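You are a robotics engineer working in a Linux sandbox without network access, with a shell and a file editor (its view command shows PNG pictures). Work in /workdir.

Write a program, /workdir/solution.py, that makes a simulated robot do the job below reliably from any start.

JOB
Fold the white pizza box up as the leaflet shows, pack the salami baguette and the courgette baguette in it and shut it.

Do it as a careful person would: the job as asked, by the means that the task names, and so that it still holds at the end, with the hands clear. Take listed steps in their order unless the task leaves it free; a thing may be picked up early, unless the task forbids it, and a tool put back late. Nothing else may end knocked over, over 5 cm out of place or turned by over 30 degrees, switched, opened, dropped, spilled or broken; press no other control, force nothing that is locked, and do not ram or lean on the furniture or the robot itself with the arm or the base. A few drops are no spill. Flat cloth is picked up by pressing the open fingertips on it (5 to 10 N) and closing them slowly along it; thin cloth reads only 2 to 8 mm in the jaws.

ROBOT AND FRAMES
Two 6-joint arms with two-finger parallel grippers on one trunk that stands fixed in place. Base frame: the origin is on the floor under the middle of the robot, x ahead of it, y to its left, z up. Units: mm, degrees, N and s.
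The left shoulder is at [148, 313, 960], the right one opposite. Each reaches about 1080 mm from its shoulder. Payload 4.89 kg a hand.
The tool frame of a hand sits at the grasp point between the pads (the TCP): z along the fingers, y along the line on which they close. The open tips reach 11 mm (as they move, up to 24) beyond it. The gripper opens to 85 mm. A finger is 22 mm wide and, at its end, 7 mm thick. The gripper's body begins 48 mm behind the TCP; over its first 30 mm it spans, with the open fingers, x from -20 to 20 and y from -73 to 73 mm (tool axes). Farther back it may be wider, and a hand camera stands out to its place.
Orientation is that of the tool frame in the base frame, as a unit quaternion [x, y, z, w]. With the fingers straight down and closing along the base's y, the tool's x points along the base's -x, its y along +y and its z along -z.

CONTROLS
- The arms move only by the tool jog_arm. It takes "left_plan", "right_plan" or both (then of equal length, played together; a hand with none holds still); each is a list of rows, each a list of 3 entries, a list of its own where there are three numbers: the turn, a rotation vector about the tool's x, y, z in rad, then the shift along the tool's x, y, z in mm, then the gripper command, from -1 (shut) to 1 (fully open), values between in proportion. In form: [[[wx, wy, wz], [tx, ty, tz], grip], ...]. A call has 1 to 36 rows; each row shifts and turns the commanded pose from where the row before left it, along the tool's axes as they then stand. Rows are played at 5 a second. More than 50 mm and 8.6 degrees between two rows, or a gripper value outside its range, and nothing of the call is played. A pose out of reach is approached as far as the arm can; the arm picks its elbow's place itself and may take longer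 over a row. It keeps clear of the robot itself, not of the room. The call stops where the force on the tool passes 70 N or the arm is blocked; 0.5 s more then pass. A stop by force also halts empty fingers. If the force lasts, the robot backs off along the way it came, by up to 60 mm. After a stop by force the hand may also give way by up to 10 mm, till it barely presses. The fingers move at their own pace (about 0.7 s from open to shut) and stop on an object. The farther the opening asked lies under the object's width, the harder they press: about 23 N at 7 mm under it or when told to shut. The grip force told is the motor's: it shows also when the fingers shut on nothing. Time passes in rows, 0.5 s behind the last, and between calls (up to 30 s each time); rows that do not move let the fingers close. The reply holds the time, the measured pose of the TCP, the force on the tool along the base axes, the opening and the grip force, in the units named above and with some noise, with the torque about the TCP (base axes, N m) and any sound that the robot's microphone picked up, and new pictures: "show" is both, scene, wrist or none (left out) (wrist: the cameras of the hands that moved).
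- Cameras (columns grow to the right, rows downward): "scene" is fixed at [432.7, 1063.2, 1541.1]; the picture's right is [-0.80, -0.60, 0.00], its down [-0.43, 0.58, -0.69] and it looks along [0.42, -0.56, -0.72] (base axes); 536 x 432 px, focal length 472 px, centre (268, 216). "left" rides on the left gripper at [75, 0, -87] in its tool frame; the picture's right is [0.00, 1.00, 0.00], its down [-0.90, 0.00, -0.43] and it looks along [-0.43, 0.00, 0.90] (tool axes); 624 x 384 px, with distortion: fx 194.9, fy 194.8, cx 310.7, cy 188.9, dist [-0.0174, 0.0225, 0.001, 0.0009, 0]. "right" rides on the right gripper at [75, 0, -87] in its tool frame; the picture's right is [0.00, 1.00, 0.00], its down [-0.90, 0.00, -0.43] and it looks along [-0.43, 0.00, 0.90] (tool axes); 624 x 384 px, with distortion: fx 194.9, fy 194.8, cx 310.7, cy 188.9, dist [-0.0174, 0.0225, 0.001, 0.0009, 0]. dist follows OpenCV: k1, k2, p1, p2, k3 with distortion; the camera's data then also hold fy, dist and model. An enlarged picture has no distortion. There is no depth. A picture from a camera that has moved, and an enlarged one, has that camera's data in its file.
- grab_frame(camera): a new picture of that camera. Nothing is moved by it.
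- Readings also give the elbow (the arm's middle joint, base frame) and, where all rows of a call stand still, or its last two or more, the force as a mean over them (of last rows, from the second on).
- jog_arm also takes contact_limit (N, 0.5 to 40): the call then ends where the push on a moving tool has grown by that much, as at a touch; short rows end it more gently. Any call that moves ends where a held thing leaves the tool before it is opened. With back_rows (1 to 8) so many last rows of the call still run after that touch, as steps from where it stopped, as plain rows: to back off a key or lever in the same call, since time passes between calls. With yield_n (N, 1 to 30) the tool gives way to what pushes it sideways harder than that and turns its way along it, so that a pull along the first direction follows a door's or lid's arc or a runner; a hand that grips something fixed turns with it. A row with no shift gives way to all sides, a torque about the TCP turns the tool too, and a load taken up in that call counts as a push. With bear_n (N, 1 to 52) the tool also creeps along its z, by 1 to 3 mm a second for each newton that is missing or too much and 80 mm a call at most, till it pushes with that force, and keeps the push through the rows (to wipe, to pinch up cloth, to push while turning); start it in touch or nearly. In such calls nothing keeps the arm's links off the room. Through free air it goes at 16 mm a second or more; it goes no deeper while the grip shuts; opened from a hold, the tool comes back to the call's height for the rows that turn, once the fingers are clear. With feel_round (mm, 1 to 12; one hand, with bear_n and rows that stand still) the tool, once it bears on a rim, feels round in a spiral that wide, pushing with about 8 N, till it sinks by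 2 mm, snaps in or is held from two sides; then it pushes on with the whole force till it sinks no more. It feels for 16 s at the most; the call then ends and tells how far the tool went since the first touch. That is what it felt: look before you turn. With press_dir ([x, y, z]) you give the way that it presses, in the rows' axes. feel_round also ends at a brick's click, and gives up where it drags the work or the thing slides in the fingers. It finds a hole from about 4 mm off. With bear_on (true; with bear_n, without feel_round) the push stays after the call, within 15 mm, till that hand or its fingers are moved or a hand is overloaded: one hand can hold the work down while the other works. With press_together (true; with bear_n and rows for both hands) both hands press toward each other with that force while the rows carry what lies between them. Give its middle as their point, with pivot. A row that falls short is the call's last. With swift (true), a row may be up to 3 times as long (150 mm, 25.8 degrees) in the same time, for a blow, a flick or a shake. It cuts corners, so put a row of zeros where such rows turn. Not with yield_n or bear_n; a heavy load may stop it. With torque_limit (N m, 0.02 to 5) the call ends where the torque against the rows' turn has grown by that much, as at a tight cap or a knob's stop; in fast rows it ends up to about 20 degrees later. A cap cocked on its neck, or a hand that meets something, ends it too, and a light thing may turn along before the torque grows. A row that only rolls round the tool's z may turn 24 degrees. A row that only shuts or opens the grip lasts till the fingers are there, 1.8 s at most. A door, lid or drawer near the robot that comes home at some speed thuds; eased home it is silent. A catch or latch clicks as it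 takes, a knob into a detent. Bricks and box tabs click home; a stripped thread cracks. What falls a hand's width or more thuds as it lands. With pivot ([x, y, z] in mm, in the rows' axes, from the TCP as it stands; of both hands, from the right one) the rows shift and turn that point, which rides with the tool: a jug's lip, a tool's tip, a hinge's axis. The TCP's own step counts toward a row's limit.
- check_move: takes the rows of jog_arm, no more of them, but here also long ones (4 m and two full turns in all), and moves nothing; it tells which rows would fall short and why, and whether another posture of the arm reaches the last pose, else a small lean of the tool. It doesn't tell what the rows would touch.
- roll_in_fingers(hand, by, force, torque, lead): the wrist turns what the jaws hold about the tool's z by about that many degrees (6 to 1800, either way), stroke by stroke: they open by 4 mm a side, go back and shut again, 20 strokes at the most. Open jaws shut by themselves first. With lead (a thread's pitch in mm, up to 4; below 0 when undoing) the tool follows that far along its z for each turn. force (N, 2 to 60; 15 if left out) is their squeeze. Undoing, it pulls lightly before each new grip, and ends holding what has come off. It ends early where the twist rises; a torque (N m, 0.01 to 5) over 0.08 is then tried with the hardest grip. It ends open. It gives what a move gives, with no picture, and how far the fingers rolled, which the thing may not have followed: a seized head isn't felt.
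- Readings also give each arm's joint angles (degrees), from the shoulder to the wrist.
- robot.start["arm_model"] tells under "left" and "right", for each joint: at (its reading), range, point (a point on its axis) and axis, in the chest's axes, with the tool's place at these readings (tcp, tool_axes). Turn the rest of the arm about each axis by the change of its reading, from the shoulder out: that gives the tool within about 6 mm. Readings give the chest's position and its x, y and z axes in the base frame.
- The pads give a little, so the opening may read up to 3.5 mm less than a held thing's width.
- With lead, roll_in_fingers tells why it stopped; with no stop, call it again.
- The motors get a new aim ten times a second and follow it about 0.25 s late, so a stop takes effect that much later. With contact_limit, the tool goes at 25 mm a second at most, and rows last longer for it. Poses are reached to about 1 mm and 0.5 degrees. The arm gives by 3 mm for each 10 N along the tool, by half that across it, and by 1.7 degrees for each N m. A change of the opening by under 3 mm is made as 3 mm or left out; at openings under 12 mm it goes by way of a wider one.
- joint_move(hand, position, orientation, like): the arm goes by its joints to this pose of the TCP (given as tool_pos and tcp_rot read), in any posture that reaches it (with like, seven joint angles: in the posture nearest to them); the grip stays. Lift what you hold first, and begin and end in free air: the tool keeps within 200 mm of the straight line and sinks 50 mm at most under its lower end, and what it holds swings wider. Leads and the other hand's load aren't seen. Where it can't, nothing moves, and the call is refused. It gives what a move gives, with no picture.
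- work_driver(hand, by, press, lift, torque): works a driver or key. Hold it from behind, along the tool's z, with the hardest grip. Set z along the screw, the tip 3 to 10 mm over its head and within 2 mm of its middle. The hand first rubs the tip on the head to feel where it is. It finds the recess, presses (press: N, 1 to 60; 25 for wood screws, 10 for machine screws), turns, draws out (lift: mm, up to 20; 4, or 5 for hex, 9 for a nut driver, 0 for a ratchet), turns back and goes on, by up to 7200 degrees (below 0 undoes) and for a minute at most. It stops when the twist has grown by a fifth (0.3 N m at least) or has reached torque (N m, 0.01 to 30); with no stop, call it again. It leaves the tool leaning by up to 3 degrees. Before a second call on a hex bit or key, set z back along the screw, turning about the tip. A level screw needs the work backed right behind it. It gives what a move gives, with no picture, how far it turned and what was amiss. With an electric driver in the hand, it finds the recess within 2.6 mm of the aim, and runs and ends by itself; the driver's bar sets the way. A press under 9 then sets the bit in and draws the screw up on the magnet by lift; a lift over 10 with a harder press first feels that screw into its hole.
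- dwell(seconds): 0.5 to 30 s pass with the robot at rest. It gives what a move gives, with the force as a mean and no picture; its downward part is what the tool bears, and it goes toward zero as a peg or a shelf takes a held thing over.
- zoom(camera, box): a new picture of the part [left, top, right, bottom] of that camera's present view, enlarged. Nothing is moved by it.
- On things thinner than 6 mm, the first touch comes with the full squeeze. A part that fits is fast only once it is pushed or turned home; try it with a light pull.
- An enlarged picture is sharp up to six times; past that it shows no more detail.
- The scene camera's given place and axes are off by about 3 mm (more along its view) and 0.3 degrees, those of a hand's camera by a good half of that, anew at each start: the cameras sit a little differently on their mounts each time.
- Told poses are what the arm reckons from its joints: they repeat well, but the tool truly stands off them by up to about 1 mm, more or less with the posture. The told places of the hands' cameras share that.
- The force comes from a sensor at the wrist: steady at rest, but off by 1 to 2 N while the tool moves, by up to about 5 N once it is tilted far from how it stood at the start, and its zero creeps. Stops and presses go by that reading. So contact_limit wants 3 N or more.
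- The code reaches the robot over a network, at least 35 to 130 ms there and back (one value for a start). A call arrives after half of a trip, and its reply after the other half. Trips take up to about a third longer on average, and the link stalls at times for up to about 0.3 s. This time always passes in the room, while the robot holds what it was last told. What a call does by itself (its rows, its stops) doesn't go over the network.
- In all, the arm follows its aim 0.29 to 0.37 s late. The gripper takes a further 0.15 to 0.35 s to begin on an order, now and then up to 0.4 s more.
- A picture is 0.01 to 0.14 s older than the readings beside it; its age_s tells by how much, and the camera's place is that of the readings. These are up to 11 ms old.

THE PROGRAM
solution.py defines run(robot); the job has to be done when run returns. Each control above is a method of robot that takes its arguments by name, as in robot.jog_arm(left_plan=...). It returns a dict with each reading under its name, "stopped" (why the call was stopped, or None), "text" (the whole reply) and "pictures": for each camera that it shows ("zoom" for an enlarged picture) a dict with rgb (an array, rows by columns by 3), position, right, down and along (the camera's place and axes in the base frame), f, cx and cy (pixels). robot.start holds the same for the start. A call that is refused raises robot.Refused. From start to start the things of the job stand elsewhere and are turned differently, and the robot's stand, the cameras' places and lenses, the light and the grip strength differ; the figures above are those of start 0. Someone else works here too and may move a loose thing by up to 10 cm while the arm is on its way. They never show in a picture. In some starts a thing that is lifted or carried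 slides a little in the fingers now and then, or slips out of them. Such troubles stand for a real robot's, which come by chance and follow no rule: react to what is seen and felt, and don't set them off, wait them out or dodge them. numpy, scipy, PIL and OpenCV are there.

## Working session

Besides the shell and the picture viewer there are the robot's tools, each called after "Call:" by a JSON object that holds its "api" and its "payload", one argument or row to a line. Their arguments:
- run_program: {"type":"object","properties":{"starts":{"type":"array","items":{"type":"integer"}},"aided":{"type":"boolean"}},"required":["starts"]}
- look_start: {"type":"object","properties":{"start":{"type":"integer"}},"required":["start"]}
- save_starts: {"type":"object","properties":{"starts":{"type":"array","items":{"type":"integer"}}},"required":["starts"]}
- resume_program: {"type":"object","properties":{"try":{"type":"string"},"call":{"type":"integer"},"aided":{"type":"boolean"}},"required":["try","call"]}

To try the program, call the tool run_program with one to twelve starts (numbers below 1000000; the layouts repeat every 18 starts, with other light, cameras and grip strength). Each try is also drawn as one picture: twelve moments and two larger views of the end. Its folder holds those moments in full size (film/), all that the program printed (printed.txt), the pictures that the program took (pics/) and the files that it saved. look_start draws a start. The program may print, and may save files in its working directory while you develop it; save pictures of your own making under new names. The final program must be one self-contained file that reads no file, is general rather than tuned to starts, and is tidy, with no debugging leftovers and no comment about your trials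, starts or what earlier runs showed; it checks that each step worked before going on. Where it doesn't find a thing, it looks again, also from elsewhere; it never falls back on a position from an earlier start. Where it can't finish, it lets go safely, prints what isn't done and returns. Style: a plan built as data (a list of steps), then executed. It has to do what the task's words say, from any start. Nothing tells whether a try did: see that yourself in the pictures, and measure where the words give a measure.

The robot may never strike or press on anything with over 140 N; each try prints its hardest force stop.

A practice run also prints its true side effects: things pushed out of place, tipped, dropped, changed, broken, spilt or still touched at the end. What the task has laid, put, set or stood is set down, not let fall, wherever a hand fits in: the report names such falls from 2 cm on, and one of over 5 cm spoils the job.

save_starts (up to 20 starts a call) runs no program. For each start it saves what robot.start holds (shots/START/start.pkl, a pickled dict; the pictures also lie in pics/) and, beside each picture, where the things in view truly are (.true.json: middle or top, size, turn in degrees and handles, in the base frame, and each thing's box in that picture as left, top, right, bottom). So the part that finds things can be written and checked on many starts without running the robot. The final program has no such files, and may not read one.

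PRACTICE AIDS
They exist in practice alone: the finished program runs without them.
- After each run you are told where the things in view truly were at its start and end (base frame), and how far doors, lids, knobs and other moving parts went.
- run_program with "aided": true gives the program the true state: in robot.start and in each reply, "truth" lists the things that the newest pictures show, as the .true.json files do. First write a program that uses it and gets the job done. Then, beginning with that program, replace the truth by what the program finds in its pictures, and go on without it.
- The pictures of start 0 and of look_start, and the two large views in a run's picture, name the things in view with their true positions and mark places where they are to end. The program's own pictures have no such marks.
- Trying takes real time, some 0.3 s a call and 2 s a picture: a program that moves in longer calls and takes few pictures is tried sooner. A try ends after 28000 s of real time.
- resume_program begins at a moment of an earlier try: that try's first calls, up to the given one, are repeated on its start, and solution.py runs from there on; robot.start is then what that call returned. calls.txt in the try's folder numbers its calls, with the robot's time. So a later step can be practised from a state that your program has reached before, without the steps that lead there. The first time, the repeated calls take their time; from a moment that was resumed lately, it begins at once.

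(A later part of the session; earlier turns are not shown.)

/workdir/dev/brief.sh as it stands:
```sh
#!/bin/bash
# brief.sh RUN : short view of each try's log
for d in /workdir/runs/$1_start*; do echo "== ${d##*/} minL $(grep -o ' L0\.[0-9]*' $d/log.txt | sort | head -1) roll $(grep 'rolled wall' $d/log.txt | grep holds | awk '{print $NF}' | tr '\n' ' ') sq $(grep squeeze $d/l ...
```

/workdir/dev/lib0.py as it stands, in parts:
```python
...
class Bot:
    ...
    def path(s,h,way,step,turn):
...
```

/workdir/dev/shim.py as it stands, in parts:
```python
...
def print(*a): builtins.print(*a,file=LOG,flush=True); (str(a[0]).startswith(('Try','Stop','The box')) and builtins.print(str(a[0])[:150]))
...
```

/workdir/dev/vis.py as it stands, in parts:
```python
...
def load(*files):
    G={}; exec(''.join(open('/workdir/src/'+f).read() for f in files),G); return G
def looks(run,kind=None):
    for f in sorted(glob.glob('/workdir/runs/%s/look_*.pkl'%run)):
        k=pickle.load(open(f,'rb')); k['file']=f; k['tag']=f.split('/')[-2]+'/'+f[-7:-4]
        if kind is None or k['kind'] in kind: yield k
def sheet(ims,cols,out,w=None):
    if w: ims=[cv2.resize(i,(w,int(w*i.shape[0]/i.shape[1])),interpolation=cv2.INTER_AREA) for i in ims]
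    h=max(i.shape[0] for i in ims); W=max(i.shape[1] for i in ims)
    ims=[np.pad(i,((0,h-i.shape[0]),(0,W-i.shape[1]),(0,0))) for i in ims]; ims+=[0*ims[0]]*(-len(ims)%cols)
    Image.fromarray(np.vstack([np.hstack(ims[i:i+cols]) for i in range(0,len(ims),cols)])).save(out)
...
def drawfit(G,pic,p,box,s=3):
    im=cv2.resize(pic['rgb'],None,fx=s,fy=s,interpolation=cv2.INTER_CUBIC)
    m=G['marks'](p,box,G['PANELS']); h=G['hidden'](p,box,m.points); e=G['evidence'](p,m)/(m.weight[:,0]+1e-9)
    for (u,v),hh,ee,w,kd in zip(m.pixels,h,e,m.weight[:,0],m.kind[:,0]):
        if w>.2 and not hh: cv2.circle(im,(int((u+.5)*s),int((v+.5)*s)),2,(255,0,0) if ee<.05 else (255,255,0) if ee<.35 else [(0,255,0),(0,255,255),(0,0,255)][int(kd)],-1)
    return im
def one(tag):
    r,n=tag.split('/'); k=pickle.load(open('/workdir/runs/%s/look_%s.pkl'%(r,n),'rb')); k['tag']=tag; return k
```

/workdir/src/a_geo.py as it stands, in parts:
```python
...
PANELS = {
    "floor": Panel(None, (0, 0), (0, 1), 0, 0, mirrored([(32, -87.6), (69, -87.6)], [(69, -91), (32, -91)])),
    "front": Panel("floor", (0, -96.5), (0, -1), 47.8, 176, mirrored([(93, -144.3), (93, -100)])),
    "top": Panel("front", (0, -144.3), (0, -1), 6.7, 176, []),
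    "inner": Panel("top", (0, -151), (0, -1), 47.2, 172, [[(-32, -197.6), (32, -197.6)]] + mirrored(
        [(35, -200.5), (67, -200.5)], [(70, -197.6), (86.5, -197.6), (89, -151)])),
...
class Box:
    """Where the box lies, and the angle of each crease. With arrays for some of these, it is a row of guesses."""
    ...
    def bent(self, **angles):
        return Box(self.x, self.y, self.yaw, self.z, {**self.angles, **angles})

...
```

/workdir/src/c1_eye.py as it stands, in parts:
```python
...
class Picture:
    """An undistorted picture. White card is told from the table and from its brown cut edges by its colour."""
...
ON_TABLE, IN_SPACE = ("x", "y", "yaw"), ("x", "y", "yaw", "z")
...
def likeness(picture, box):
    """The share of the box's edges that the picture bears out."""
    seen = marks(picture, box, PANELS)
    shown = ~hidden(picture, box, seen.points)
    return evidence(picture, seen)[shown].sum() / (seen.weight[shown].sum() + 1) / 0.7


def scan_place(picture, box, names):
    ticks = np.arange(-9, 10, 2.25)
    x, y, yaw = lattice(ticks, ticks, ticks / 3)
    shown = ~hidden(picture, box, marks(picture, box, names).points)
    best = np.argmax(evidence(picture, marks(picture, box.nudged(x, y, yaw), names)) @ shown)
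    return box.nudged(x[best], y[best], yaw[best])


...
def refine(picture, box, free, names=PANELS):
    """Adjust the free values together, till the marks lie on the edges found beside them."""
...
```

Call:
{"api": "run_program", "payload": {
  "starts": [3612,3614,3615,3617,3608,3611]
}}

```text
start 3612: the program ran to its end; ended at 1084 s after 455 calls; force stops 0; side effects: none; picture: runs/066_start3612/film.png
truly, at the start (base frame, mm): white pizza box middle [743.0, 522.0, 741.0], turned 10.0 degrees; salami baguette middle [876.0, 98.0, 763.0], turned 36.0 degrees; white pizza box inside top [743.0, 524.0, 743.0], turned 10.0 degrees; courgette baguette middle [828.0, 177.0, 763.0], turned 28.0 degrees; white pizza box left side middle [630.0, 503.0, 741.0], turned to 0.0 degrees (shut 90.0, open 0.0); red plug middle [756.0, -58.0, 747.0], turned -81.0 degrees; white pizza box left back ear middle [609.0, 621.0, 741.0], turned to 0.0 degrees (shut 90.0, open 0.0); white pizza box left front ear middle [651.0, 382.0, 741.0], turned to -0.0 degrees (shut 90.0, open 0.0); yellow plug middle [758.0, -198.0, 747.0], turned -81.0 degrees; white pizza box left lid wing middle [598.0, 740.0, 741.0], turned to 0.0 degrees (shut 90.0, open 0.0); white pizza box back wall middle [723.0, 641.0, 741.0], turned to -0.0 degrees (shut 90.0, open 0.0); white pizza box front wall middle [764.0, 403.0, 741.0], turned to -0.0 degrees (shut 90.0, open 0.0); white pizza box wall top middle [769.0, 376.0, 741.0], turned to -0.0 degrees (shut 90.0, open 0.0); serving board middle [853.0, 137.0, 746.0], turned 31.0 degrees
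truly, at the end (base frame, mm): white pizza box middle [707.0, 448.0, 741.0], turned 17.0 degrees; white pizza box inside top [707.0, 449.0, 743.0], turned 17.0 degrees; white pizza box lid middle [705.0, 455.0, 786.0], turned to 94.5 degrees (shut 90.0, open 0.0); white pizza box wall top middle [734.0, 358.0, 789.0], turned to 93.1 degrees (shut 90.0, open 0.0); white pizza box right lid wing middle [787.0, 476.0, 767.0], turned to 95.6 degrees (shut 90.0, open 0.0); white pizza box right side middle [795.0, 474.0, 766.0], turned to 89.6 degrees (shut 90.0, open 0.0); white pizza box right back ear middle [742.0, 556.0, 766.0], turned to 89.4 degrees (shut 90.0, open 0.0); white pizza box right front ear middle [794.0, 376.0, 766.0], turned to 89.6 degrees (shut 90.0, open 0.0); white pizza box inner wall middle [733.0, 362.0, 766.0], turned to 86.0 degrees (shut 90.0, open 0.0); white pizza box back wall middle [679.0, 541.0, 766.0], turned to 87.5 degrees (shut 90.0, open 0.0); white pizza box lid flap middle [731.0, 366.0, 763.0], turned to 85.2 degrees (shut 90.0, open 0.0); white pizza box front wall middle [735.0, 355.0, 766.0], turned to 89.4 degrees (shut 90.0, open 0.0); white pizza box left lid wing middle [624.0, 428.0, 767.0], turned to 96.1 degrees (shut 90.0, open 0.0); white pizza box left side middle [619.0, 422.0, 766.0], turned to 89.6 degrees (shut 90.0, open 0.0); white pizza box left back ear middle [618.0, 519.0, 766.0], turned to 89.4 degrees (shut 90.0, open 0.0); white pizza box left front ear middle [674.0, 340.0, 766.0], turned to 89.6 degrees (shut 90.0, open 0.0)
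truly, parts that move: white pizza box left side turns from 90 (shut) to 0 (open) degrees: 0 at the start, 0 to 147.8 on the way, 89.6 at the end; white pizza box left back ear turns from 90 (shut) to 0 (open) degrees: 0 at the start, -27.8 to 151.9 on the way, 89.4 at the end; white pizza box left front ear turns from 90 (shut) to 0 (open) degrees: -0 at the start, -27.8 to 152.4 on the way, 89.6 at the end; white pizza box left lid wing turns from 90 (shut) to 0 (open) degrees: 0 at the start, 0 to 162.4 on the way, 96.1 at the end; white pizza box back wall turns from 90 (shut) to 0 (open) degrees: -0 at the start, -1 to 90.2 on the way, 87.5 at the end; white pizza box front wall turns from 90 (shut) to 0 (open) degrees: -0 at the start, -0.3 to 90.5 on the way, 89.4 at the end; white pizza box wall top turns from 90 (shut) to 0 (open) degrees: -0 at the start, -0.3 to 94.8 on the way, 93.1 at the end; white pizza box right side turns from 90 (shut) to 0 (open) degrees: 0 at the start, 0 to 147.7 on the way, 89.6 at the end
The box is folded, packed and shut.

start 3614: the program ran to its end; ended at 1090 s after 452 calls; force stops 0; side effects: none; picture: runs/066_start3614/film.png
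truly, at the start (base frame, mm): white pizza box middle [795.0, 482.0, 741.0], turned 2.0 degrees; salami baguette middle [848.0, 166.0, 763.0], turned 134.0 degrees; white pizza box inside top [795.0, 483.0, 743.0], turned 2.0 degrees; courgette baguette middle [777.0, 109.0, 763.0], turned 126.0 degrees; red plug middle [756.0, -58.0, 747.0], turned -81.0 degrees; white pizza box left side middle [680.0, 477.0, 741.0], turned to 0.0 degrees (shut 90.0, open 0.0); white pizza box left back ear middle [675.0, 597.0, 741.0], turned to 0.0 degrees (shut 90.0, open 0.0); white pizza box left front ear middle [685.0, 355.0, 741.0], turned to -0.0 degrees (shut 90.0, open 0.0); yellow plug middle [758.0, -198.0, 747.0], turned -81.0 degrees; serving board middle [813.0, 138.0, 746.0], turned 129.0 degrees; white pizza box back wall middle [791.0, 602.0, 741.0], turned to -0.0 degrees (shut 90.0, open 0.0); white pizza box left lid wing middle [680.0, 717.0, 741.0], turned to 0.0 degrees (shut 90.0, open 0.0); white pizza box front wall middle [800.0, 361.0, 741.0], turned to -0.0 degrees (shut 90.0, open 0.0); white pizza box wall top middle [801.0, 334.0, 741.0], turned to -0.0 degrees (shut 90.0, open 0.0); white pizza box lid middle [786.0, 718.0, 741.0], turned to 0.0 degrees (shut 90.0, open 0.0); white pizza box inner wall middle [802.0, 307.0, 741.0], turned to 0.0 degrees (shut 90.0, open 0.0)
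truly, at the end (base frame, mm): white pizza box middle [708.0, 450.0, 741.0], turned 16.0 degrees; salami baguette middle [748.0, 461.0, 754.0], turned 107.0 degrees; white pizza box inside top [707.0, 452.0, 743.0], turned 16.0 degrees; courgette baguette middle [670.0, 439.0, 754.0], turned 106.0 degrees; white pizza box lid middle [706.0, 457.0, 786.0], turned to 94.5 degrees (shut 90.0, open 0.0); white pizza box wall top middle [734.0, 360.0, 789.0], turned to 92.8 degrees (shut 90.0, open 0.0); white pizza box right lid wing middle [788.0, 478.0, 767.0], turned to 96.2 degrees (shut 90.0, open 0.0); white pizza box right side middle [796.0, 475.0, 766.0], turned to 89.7 degrees (shut 90.0, open 0.0); white pizza box right back ear middle [744.0, 558.0, 766.0], turned to 89.4 degrees (shut 90.0, open 0.0); white pizza box right front ear middle [794.0, 377.0, 766.0], turned to 89.6 degrees (shut 90.0, open 0.0); white pizza box inner wall middle [733.0, 364.0, 766.0], turned to 86.4 degrees (shut 90.0, open 0.0); white pizza box back wall middle [681.0, 544.0, 766.0], turned to 87.5 degrees (shut 90.0, open 0.0); white pizza box lid flap middle [731.0, 368.0, 763.0], turned to 85.2 degrees (shut 90.0, open 0.0); white pizza box front wall middle [735.0, 357.0, 766.0], turned to 89.4 degrees (shut 90.0, open 0.0); white pizza box left lid wing middle [625.0, 431.0, 767.0], turned to 96.4 degrees (shut 90.0, open 0.0); white pizza box left side middle [620.0, 425.0, 766.0], turned to 89.8 degrees (shut 90.0, open 0.0)
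truly, parts that move: white pizza box left side turns from 90 (shut) to 0 (open) degrees: 0 at the start, 0 to 147.7 on the way, 89.8 at the end; white pizza box left back ear turns from 90 (shut) to 0 (open) degrees: 0 at the start, -27.8 to 152.2 on the way, 90.4 at the end; white pizza box left front ear turns from 90 (shut) to 0 (open) degrees: -0 at the start, -27.8 to 152.4 on the way, 89.6 at the end; white pizza box back wall turns from 90 (shut) to 0 (open) degrees: -0 at the start, -1 to 90.5 on the way, 87.5 at the end; white pizza box left lid wing turns from 90 (shut) to 0 (open) degrees: 0 at the start, 0 to 162.7 on the way, 96.4 at the end; white pizza box front wall turns from 90 (shut) to 0 (open) degrees: -0 at the start, -0.7 to 90.5 on the way, 89.4 at the end; white pizza box wall top turns from 90 (shut) to 0 (open) degrees: -0 at the start, -0.4 to 94.5 on the way, 92.8 at the end; white pizza box lid turns from 90 (shut) to 0 (open) degrees: 0 at the start, -1.2 to 94.5 on the way, 94.5 at the end
The box is folded, packed and shut.

start 3615: the program ran to its end; ended at 1132 s after 471 calls; force stops 0; side effects: none; picture: runs/066_start3615/film.png
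truly, at the start (base frame, mm): white pizza box middle [757.0, 512.0, 741.0], turned -10.0 degrees; salami baguette middle [890.0, 214.0, 763.0], turned 115.0 degrees; white pizza box inside top [757.0, 513.0, 743.0], turned -10.0 degrees; courgette baguette middle [804.0, 182.0, 763.0], turned 107.0 degrees; red plug middle [756.0, -58.0, 747.0], turned -81.0 degrees; yellow plug middle [758.0, -198.0, 747.0], turned -81.0 degrees; white pizza box left front ear middle [622.0, 411.0, 741.0], turned to -0.0 degrees (shut 90.0, open 0.0); white pizza box left side middle [643.0, 532.0, 741.0], turned to 0.0 degrees (shut 90.0, open 0.0); serving board middle [848.0, 198.0, 746.0], turned 110.0 degrees; white pizza box left back ear middle [664.0, 650.0, 741.0], turned to 0.0 degrees (shut 90.0, open 0.0)
truly, at the end (base frame, mm): white pizza box middle [709.0, 455.0, 741.0], turned 14.0 degrees; salami baguette middle [749.0, 460.0, 754.0], turned 105.0 degrees; white pizza box inside top [709.0, 457.0, 743.0], turned 14.0 degrees; white pizza box lid middle [708.0, 462.0, 786.0], turned to 94.5 degrees (shut 90.0, open 0.0); white pizza box wall top middle [732.0, 364.0, 789.0], turned to 93.1 degrees (shut 90.0, open 0.0); white pizza box right lid wing middle [791.0, 480.0, 767.0], turned to 96.2 degrees (shut 90.0, open 0.0); white pizza box right side middle [798.0, 477.0, 766.0], turned to 89.6 degrees (shut 90.0, open 0.0); white pizza box right back ear middle [750.0, 561.0, 766.0], turned to 89.4 degrees (shut 90.0, open 0.0); white pizza box right front ear middle [792.0, 379.0, 766.0], turned to 89.6 degrees (shut 90.0, open 0.0); white pizza box inner wall middle [731.0, 368.0, 766.0], turned to 86.1 degrees (shut 90.0, open 0.0); white pizza box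 lid flap middle [730.0, 372.0, 763.0], turned to 85.2 degrees (shut 90.0, open 0.0); white pizza box back wall middle [686.0, 550.0, 766.0], turned to 87.5 degrees (shut 90.0, open 0.0); white pizza box front wall middle [732.0, 361.0, 766.0], turned to 89.4 degrees (shut 90.0, open 0.0); white pizza box left lid wing middle [626.0, 439.0, 767.0], turned to 96.6 degrees (shut 90.0, open 0.0); white pizza box left side middle [620.0, 433.0, 766.0], turned to 90.2 degrees (shut 90.0, open 0.0); white pizza box left front ear middle [671.0, 349.0, 765.0], turned to 89.6 degrees (shut 90.0, open 0.0)
truly, parts that move: white pizza box left front ear turns from 90 (shut) to 0 (open) degrees: -0 at the start, -25.7 to 152.2 on the way, 89.6 at the end; white pizza box left side turns from 90 (shut) to 0 (open) degrees: 0 at the start, 0 to 146.8 on the way, 90.2 at the end; white pizza box left back ear turns from 90 (shut) to 0 (open) degrees: 0 at the start, -26.1 to 151.8 on the way, 90.2 at the end; white pizza box back wall turns from 90 (shut) to 0 (open) degrees: -0 at the start, -0.7 to 90.5 on the way, 87.5 at the end; white pizza box right side turns from 90 (shut) to 0 (open) degrees: 0 at the start, 0 to 146.9 on the way, 89.6 at the end; white pizza box right back ear turns from 90 (shut) to 0 (open) degrees: 0 at the start, -26.5 to 152.5 on the way, 89.4 at the end; white pizza box front wall turns from 90 (shut) to 0 (open) degrees: -0 at the start, -0.5 to 90.5 on the way, 89.4 at the end; white pizza box lid turns from 90 (shut) to 0 (open) degrees: 0 at the start, -3.3 to 94.5 on the way, 94.5 at the end
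The box is folded, packed and shut.

start 3617: the program ran to its end; ended at 514 s after 194 calls; force stops 0; side effects: none; picture: runs/066_start3617/film.png
truly, at the start (base frame, mm): white pizza box middle [835.0, 557.0, 741.0], turned 18.0 degrees; salami baguette middle [811.0, 114.0, 763.0], turned -26.0 degrees; white pizza box inside top [834.0, 559.0, 743.0], turned 18.0 degrees; courgette baguette middle [859.0, 193.0, 763.0], turned -34.0 degrees; white pizza box left back ear middle [688.0, 637.0, 741.0], turned to 0.0 degrees (shut 90.0, open 0.0); red plug middle [806.0, -58.0, 747.0], turned -81.0 degrees; white pizza box left side middle [725.0, 522.0, 741.0], turned to 0.0 degrees (shut 90.0, open 0.0); white pizza box left lid wing middle [661.0, 753.0, 741.0], turned to 0.0 degrees (shut 90.0, open 0.0); yellow plug middle [808.0, -198.0, 747.0], turned -81.0 degrees; white pizza box left front ear middle [762.0, 406.0, 741.0], turned to -0.0 degrees (shut 90.0, open 0.0); serving board middle [835.0, 153.0, 746.0], turned -31.0 degrees
truly, at the end (base frame, mm): white pizza box middle [698.0, 518.0, 742.0], turned -28.0 degrees; salami baguette middle [811.0, 114.0, 763.0], turned -26.0 degrees; white pizza box inside top [698.0, 520.0, 743.0], turned -28.0 degrees; courgette baguette middle [859.0, 193.0, 763.0], turned -34.0 degrees; white pizza box right back ear middle [845.0, 576.0, 762.0], turned to -11.7 degrees (shut 90.0, open 0.0); white pizza box right side middle [786.0, 472.0, 764.0], turned to 70.9 degrees (shut 90.0, open 0.0); white pizza box back wall middle [753.0, 625.0, 742.0], turned to -0.0 degrees (shut 90.0, open 0.0); white pizza box left back ear middle [665.0, 670.0, 765.0], turned to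 -13.0 degrees (shut 90.0, open 0.0); white pizza box left side middle [615.0, 561.0, 766.0], turned to 86.8 degrees (shut 90.0, open 0.0); white pizza box lid middle [807.0, 728.0, 741.0], turned to 0.0 degrees (shut 90.0, open 0.0); white pizza box right lid wing middle [902.0, 681.0, 742.0], turned to 0.2 degrees (shut 90.0, open 0.0); white pizza box right front ear middle [734.0, 362.0, 762.0], turned to -10.6 degrees (shut 90.0, open 0.0); white pizza box front wall middle [642.0, 411.0, 742.0], turned to 0.1 degrees (shut 90.0, open 0.0); white pizza box left lid wing middle [714.0, 779.0, 742.0], turned to 1.4 degrees (shut 90.0, open 0.0); white pizza box left front ear middle [553.0, 456.0, 765.0], turned to -12.6 degrees (shut 90.0, open 0.0); white pizza box wall top middle [629.0, 387.0, 742.0], turned to 0.8 degrees (shut 90.0, open 0.0)
truly, parts that move: white pizza box left back ear turns from 90 (shut) to 0 (open) degrees: 0 at the start, -27.4 to 0 on the way, -13 at the end; white pizza box left side turns from 90 (shut) to 0 (open) degrees: 0 at the start, 0 to 147.2 on the way, 86.8 at the end; white pizza box left lid wing turns from 90 (shut) to 0 (open) degrees: 0 at the start, 0 to 1.4 on the way, 1.4 at the end; white pizza box left front ear turns from 90 (shut) to 0 (open) degrees: -0 at the start, -26.9 to -0 on the way, -12.6 at the end; white pizza box back wall turns from 90 (shut) to 0 (open) degrees: -0 at the start, -0.5 to 2.6 on the way, -0 at the end; white pizza box front wall turns from 90 (shut) to 0 (open) degrees: -0 at the start, -1.6 to 1 on the way, 0.1 at the end; white pizza box right side turns from 90 (shut) to 0 (open) degrees: 0 at the start, 0 to 147.4 on the way, 70.9 at the end; white pizza box wall top turns from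 90 (shut) to 0 (open) degrees: -0 at the start, -0 to 0.9 on the way, 0.8 at the end
Trying to fold the far side up: the left hand holds no card: the fingers stand at 0.0 mm.
Trying to fold the far side up: the left hand holds no card: the fingers stand at 0.0 mm.
Stopped: could not fold the far side up. Not done: fold the far side up; fold the far front ear in; fold the far back ear in; fold the near back ear i

start 3608: the program ran to its end; ended at 1074 s after 440 calls; force stops 0; side effects: none; picture: runs/066_start3608/film.png
truly, at the start (base frame, mm): white pizza box middle [741.0, 462.0, 741.0], turned -20.0 degrees; salami baguette middle [900.0, 203.0, 763.0], turned 154.0 degrees; white pizza box inside top [741.0, 464.0, 743.0], turned -20.0 degrees; courgette baguette middle [853.0, 123.0, 763.0], turned 146.0 degrees; white pizza box left side middle [632.0, 502.0, 741.0], turned to 0.0 degrees (shut 90.0, open 0.0); white pizza box left front ear middle [591.0, 386.0, 741.0], turned to -0.0 degrees (shut 90.0, open 0.0); white pizza box left back ear middle [673.0, 614.0, 741.0], turned to 0.0 degrees (shut 90.0, open 0.0); red plug middle [756.0, -58.0, 747.0], turned -81.0 degrees; yellow plug middle [758.0, -198.0, 747.0], turned -81.0 degrees; white pizza box left lid wing middle [723.0, 723.0, 741.0], turned to 0.0 degrees (shut 90.0, open 0.0); white pizza box front wall middle [700.0, 349.0, 741.0], turned to -0.0 degrees (shut 90.0, open 0.0); white pizza box back wall middle [782.0, 576.0, 741.0], turned to -0.0 degrees (shut 90.0, open 0.0); white pizza box wall top middle [691.0, 323.0, 741.0], turned to -0.0 degrees (shut 90.0, open 0.0); white pizza box inner wall middle [681.0, 298.0, 741.0], turned to 0.0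 degrees (shut 90.0, open 0.0)
truly, at the end (base frame, mm): white pizza box middle [709.0, 454.0, 741.0], turned 15.0 degrees; white pizza box inside top [709.0, 456.0, 743.0], turned 15.0 degrees; white pizza box lid middle [707.0, 461.0, 786.0], turned to 94.5 degrees (shut 90.0, open 0.0); white pizza box wall top middle [733.0, 364.0, 789.0], turned to 92.9 degrees (shut 90.0, open 0.0); white pizza box right lid wing middle [790.0, 480.0, 767.0], turned to 96.4 degrees (shut 90.0, open 0.0); white pizza box right side middle [798.0, 477.0, 766.0], turned to 89.7 degrees (shut 90.0, open 0.0); white pizza box right back ear middle [748.0, 561.0, 766.0], turned to 89.4 degrees (shut 90.0, open 0.0); white pizza box inner wall middle [732.0, 367.0, 766.0], turned to 86.2 degrees (shut 90.0, open 0.0); white pizza box lid flap middle [731.0, 372.0, 763.0], turned to 85.2 degrees (shut 90.0, open 0.0); white pizza box back wall middle [684.0, 549.0, 766.0], turned to 87.5 degrees (shut 90.0, open 0.0); white pizza box front wall middle [734.0, 360.0, 766.0], turned to 89.4 degrees (shut 90.0, open 0.0); white pizza box left lid wing middle [626.0, 437.0, 767.0], turned to 96.6 degrees (shut 90.0, open 0.0); white pizza box left side middle [621.0, 431.0, 766.0], turned to 90.0 degrees (shut 90.0, open 0.0); white pizza box left front ear middle [673.0, 348.0, 766.0], turned to 89.6 degrees (shut 90.0, open 0.0); white pizza box left back ear middle [623.0, 528.0, 765.0], turned to 89.4 degrees (shut 90.0, open 0.0); red plug middle [756.0, -58.0, 747.0], turned -81.0 degrees
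truly, parts that move: white pizza box left side turns from 90 (shut) to 0 (open) degrees: 0 at the start, 0 to 147.6 on the way, 90 at the end; white pizza box left front ear turns from 90 (shut) to 0 (open) degrees: -0 at the start, -27.8 to 151.7 on the way, 89.6 at the end; white pizza box left back ear turns from 90 (shut) to 0 (open) degrees: 0 at the start, -27.8 to 152 on the way, 89.4 at the end; white pizza box left lid wing turns from 90 (shut) to 0 (open) degrees: 0 at the start, 0 to 163.2 on the way, 96.6 at the end; white pizza box front wall turns from 90 (shut) to 0 (open) degrees: -0 at the start, -1.8 to 90.6 on the way, 89.4 at the end; white pizza box back wall turns from 90 (shut) to 0 (open) degrees: -0 at the start, -1.3 to 90.5 on the way, 87.5 at the end; white pizza box wall top turns from 90 (shut) to 0 (open) degrees: -0 at the start, -0.1 to 94.6 on the way, 92.9 at the end; white pizza box inner wall turns from 90 (shut) to 0 (open) degrees: 0 at the start, -0.2 to 124.2 on the way, 86.2 at the end
The box is folded, packed and shut.

start 3611: the program ran to its end; ended at 1091 s after 454 calls; force stops 0; side effects: none; picture: runs/066_start3611/film.png
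truly, at the start (base frame, mm): white pizza box middle [732.0, 605.0, 741.0], turned -10.0 degrees; salami baguette middle [817.0, 234.0, 763.0], turned 158.0 degrees; white pizza box inside top [732.0, 606.0, 743.0], turned -10.0 degrees; courgette baguette middle [776.0, 152.0, 763.0], turned 150.0 degrees; white pizza box left side middle [618.0, 624.0, 741.0], turned to 0.0 degrees (shut 90.0, open 0.0); white pizza box left front ear middle [598.0, 503.0, 741.0], turned to -0.0 degrees (shut 90.0, open 0.0); white pizza box left back ear middle [638.0, 743.0, 741.0], turned to 0.0 degrees (shut 90.0, open 0.0); red plug middle [756.0, -8.0, 747.0], turned -81.0 degrees; white pizza box front wall middle [712.0, 486.0, 741.0], turned to -0.0 degrees (shut 90.0, open 0.0); white pizza box wall top middle [707.0, 459.0, 741.0], turned to -0.0 degrees (shut 90.0, open 0.0); yellow plug middle [758.0, -148.0, 747.0], turned -81.0 degrees; white pizza box inner wall middle [703.0, 432.0, 741.0], turned to 0.0 degrees (shut 90.0, open 0.0); serving board middle [797.0, 194.0, 746.0], turned 153.0 degrees; white pizza box back wall middle [752.0, 724.0, 741.0], turned to -0.0 degrees (shut 90.0, open 0.0); white pizza box left lid wing middle [668.0, 859.0, 741.0], turned to 0.0 degrees (shut 90.0, open 0.0)
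truly, at the end (base frame, mm): white pizza box middle [704.0, 454.0, 741.0], turned 14.0 degrees; salami baguette middle [743.0, 461.0, 754.0], turned 104.0 degrees; white pizza box inside top [703.0, 456.0, 743.0], turned 14.0 degrees; courgette baguette middle [666.0, 441.0, 754.0], turned 104.0 degrees; white pizza box lid middle [702.0, 461.0, 786.0], turned to 94.4 degrees (shut 90.0, open 0.0); white pizza box wall top middle [726.0, 363.0, 789.0], turned to 92.7 degrees (shut 90.0, open 0.0); white pizza box right lid wing middle [785.0, 479.0, 768.0], turned to 95.9 degrees (shut 90.0, open 0.0); white pizza box right side middle [793.0, 476.0, 766.0], turned to 89.7 degrees (shut 90.0, open 0.0); white pizza box right front ear middle [787.0, 378.0, 766.0], turned to 89.6 degrees (shut 90.0, open 0.0); white pizza box right back ear middle [744.0, 560.0, 766.0], turned to 89.4 degrees (shut 90.0, open 0.0); white pizza box inner wall middle [725.0, 367.0, 766.0], turned to 86.4 degrees (shut 90.0, open 0.0); white pizza box lid flap middle [724.0, 371.0, 764.0], turned to 85.3 degrees (shut 90.0, open 0.0); white pizza box front wall middle [727.0, 360.0, 766.0], turned to 89.4 degrees (shut 90.0, open 0.0); white pizza box back wall middle [680.0, 549.0, 766.0], turned to 87.5 degrees (shut 90.0, open 0.0); white pizza box left lid wing middle [620.0, 438.0, 768.0], turned to 96.2 degrees (shut 90.0, open 0.0); white pizza box left side middle [615.0, 432.0, 766.0], turned to 89.7 degrees (shut 90.0, open 0.0)
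truly, parts that move: white pizza box left side turns from 90 (shut) to 0 (open) degrees: 0 at the start, 0 to 146.9 on the way, 89.7 at the end; white pizza box left front ear turns from 90 (shut) to 0 (open) degrees: -0 at the start, -26.1 to 151.4 on the way, 89.6 at the end; white pizza box left back ear turns from 90 (shut) to 0 (open) degrees: 0 at the start, -26.6 to 151.6 on the way, 90.1 at the end; white pizza box front wall turns from 90 (shut) to 0 (open) degrees: -0 at the start, -1.8 to 90.5 on the way, 89.4 at the end; white pizza box wall top turns from 90 (shut) to 0 (open) degrees: -0 at the start, -0.3 to 94.5 on the way, 92.7 at the end; white pizza box inner wall turns from 90 (shut) to 0 (open) degrees: 0 at the start, -1 to 125.9 on the way, 86.4 at the end; white pizza box back wall turns from 90 (shut) to 0 (open) degrees: -0 at the start, -1.1 to 90.5 on the way, 87.5 at the end; white pizza box left lid wing turns from 90 (shut) to 0 (open) degrees: 0 at the start, 0 to 162.5 on the way, 96.2 at the end
The box is folded, packed and shut.
```

```bash
cd /workdir; dev/brief.sh 066
```

```text
== 066_start3608 minL  L0.37 roll 10.3  sq 49.3:1.33 49.3:1.90 
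   [39] left-the-tool rise drag_blank row 4 (left hand):  [0.4, 0.5, 0.6]
   [184] left-the-tool rise roll_front_wall row 4 (left hand):  [-0.4, 1.5, 4.7]
   [196] left-the-tool press_tabs_home roll_front_wall row 7 (left hand):  [0.5, 2.2, 2.6]
[440] t=1074 (708.8 453.5 15.1) L0.77  back=87 lid=95 flap=54 top=90 s c
== 066_start3611 minL  L0.30 roll 11.6  sq 49.3:1.03 48.9:1.53 49.3:0.53 48.9:1.67 
   [21] left-the-tool rise calibrate row 4 (left hand):  [0.7, 0.0, -0.3]
   [200] left-the-tool press_tabs_home roll_front_wall row 1 (left hand):  [2.0, 2.7, 3.7]
   [201] left-the-tool press_tabs_home roll_front_wall row 3 (left hand):  [2.3, 2.9, 3.3]
[454] t=1090 (703.2 454.0 13.9) L0.73  back=87 lid=95 flap=54 top=90 s c
== 066_start3612 minL  L0.38 roll 10.4  sq 49.3:1.97 49.3:0.30 48.9:1.30 48.5:2.50 
   [196] left-the-tool press_tabs_home roll_front_wall row 2 (left hand):  [-4.4, 2.2, -0.2]
[455] t=1084 (706.6 448.5 16.6) L0.75  back=88 lid=95 flap=53 top=90 s c
== 066_start3614 minL  L0.32 roll 9.9  sq 49.3:2.33 49.3:1.23 48.9:1.87 
   box not found
[452] t=1090 (708.9 450.0 15.9) L0.76  back=87 lid=95 flap=54 top=90 s c
== 066_start3615 minL  L0.45 roll 11.3  sq 49.3:1.07 48.9:1.53 49.3:0.70 48.9:1.67 
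   [21] left-the-tool rise calibrate row 4 (left hand):  [0.3, -0.4, 0.0]
   [184] left-the-tool rise roll_front_wall row 4 (left hand):  [0.0, -2.1, 2.6]
   [205] left-the-tool press_tabs_home roll_front_wall row 3 (left hand):  [0.4, -0.7, 1.1]
   box not found
   box not found
   box not found
   [432] left-the-tool grip pick row 4 (left hand):  [0.8, -0.1, 1.3]
   [460] left-the-tool follow shut_lid row 23 (left hand): [0.4, -1.3, 17.6]
[471] t=1132 (709.4 454.6 13.9) L0.77  back=87 lid=95 flap=54 top=90 s c
== 066_start3617 minL  L0.41 roll  sq 
   box not found
   box not found
   box not found
   box not found
   box not found
   box not found
   box not found
   box not found
Trying to fold the far side up: the left hand holds no card: the fingers stand at 0.0 mm.
   box not found
   box not found
   box not found
Trying to fold the far side up: the left hand holds no card: the fingers stand at 0.0 mm.
Stopped: could not fold the far side up. Not done: fold the far side up; fold the far front ear in; fold the far back ear in; fold
[194] t=514 (697.4 518.3 -27.6) L0.44  near=86 nfe=-12 nbe=-12 far=105 ffe=-8
```

```bash
cd /workdir; grep -v STOP runs/066_start3617/log.txt | cut -c1-120 | uniq -c | cut -c6-; for s in 3611 3614 3615; do grep -A1 -E "not found|L0.[23]" runs/066_start$s/log.txt | grep -E "L0" | cut -c1-110; done; cat > /tmp/t1.py <<'E'
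import sys; sys.path.insert(0,'dev')
from vis import *
G=load('a_geo.py','c1_eye.py'); globals().update({k:v for k,v in G.items() if not k.startswith('__')})
ims=[]
L=[k for k in looks('066_start3617',('box',))]
print([k['tag'][-3:] for k in L])
E
python3 /tmp/t1.py
```

```text
 1 [16] t=24 (836.8 557.4 17.8) L0.64  
 1 [33] t=62 (835.2 558.3 17.8) L0.72  
 1 [42] t=85 (742.7 554.5 16.2) L0.83  
 1    [47] holds left card 3.1
 1 [56] t=134 (740.7 553.0 15.8) L0.75  near=87 nfe=-13
 1    [61] holds left side 2.7
 2    box not found
 1 [77] t=187 (693.8 524.2 -30.0) L0.61  near=86 nfe=-12 nbe=-12
 1    [81] holds right inner wall 2.7
 1    [87] holds left card 3.1
 5    box not found
 1 [119] t=303 (691.7 524.5 -29.6) L0.45  near=86 nfe=-11 nbe=-12 far=101 ffe=-7 fbe=-4
 1    [124] holds left card 2.7
 1    box not found
 1 [139] t=365 (690.8 524.3 -29.7) L0.47  near=86 nfe=-12 nbe=-12 far=105 ffe=-10 fbe=-5
 1    [144] holds left card 0.0
 1 Trying to fold the far side up: the left hand holds no card: the fingers stand at 0.0 mm.
 1 [154] t=398 (694.8 521.5 -28.8) L0.67  near=86 nfe=-12 nbe=-12 far=69 ffe=-11 fbe=-11
 1    [159] holds left card 2.7
 3    box not found
 1 [183] t=485 (694.1 521.1 -28.5) L0.41  near=86 nfe=-12 nbe=-12 far=105 ffe=-11 fbe=-4
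 1    [188] holds left card 0.0
 1 Trying to fold the far side up: the left hand holds no card: the fingers stand at 0.0 mm.
 1 [194] t=514 (697.4 518.3 -27.6) L0.44  near=86 nfe=-12 nbe=-12 far=105 ffe=-8
 1 Stopped: could not fold the far side up. Not done: fold the far side up; fold the far front ear in; fold the far back ea
[225] t=554 (704.6 499.0 -29.4) L0.30  front=90 top=90 inner=90
[229] t=566 (710.9 501.7 -29.7) L0.32  front=90 top=90 inner=90
[240] t=600 (706.6 497.9 -30.2) L0.45  front=90 top=90 inner=90
['016', '024', '027', '030', '033', '042', '056', '068', '077', '098', '107', '116', '133', '139', '154', '168', '177', '183', '194']
```

```bash
cd /workdir; cat > /tmp/t1.py <<'E'
import sys; sys.path.insert(0,'dev')
from vis import *
G=load('a_geo.py','c1_eye.py'); globals().update({k:v for k,v in G.items() if not k.startswith('__')})
ims=[];ts=[]
A={'near':87,'far':87,'near front ear':-12,'near back ear':-12,'far front ear':-12,'far back ear':-12}
for tag,ang in (('066_start3617/068',{'near':87,'near front ear':-12,'near back ear':-12}),('066_start3617/107',A),('066_start3611/225',{})):
    k=one(tag); p=Picture(k['pic'],k['mount']); b=Box(*k['prior']).bent(**ang)
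    t=refine(p,scan_place(p,b,PANELS),ON_TABLE)
    print(tag,np.round(t.place,1),round(likeness(p,t),2), np.percentile(p.warmth[p.light>np.percentile(p.light,90)-.5],(5,50,95)))
    ims.append(drawfit(G,k['pic'],p,t,2)); ts.append(cv2.applyColorMap(np.clip((p.tint+.1)/.6*255,0,255).astype(np.uint8),cv2.COLORMAP_TURBO)[...,::-1])
sheet(ims+ts,3,'/tmp/m.png',600)
E
python3 /tmp/t1.py
```

```text
066_start3617/068 [694.  524.1 -30. ] 0.31 [0.09081554 0.30576611 0.59095063]
066_start3617/107 [692.  524.8 -29.6] 0.15 [0.06493819 0.30646944 0.58520467]
066_start3611/225 [704.4 498.9 -29.5] 0.34 [0.0898494  0.13086057 0.39729459]
```

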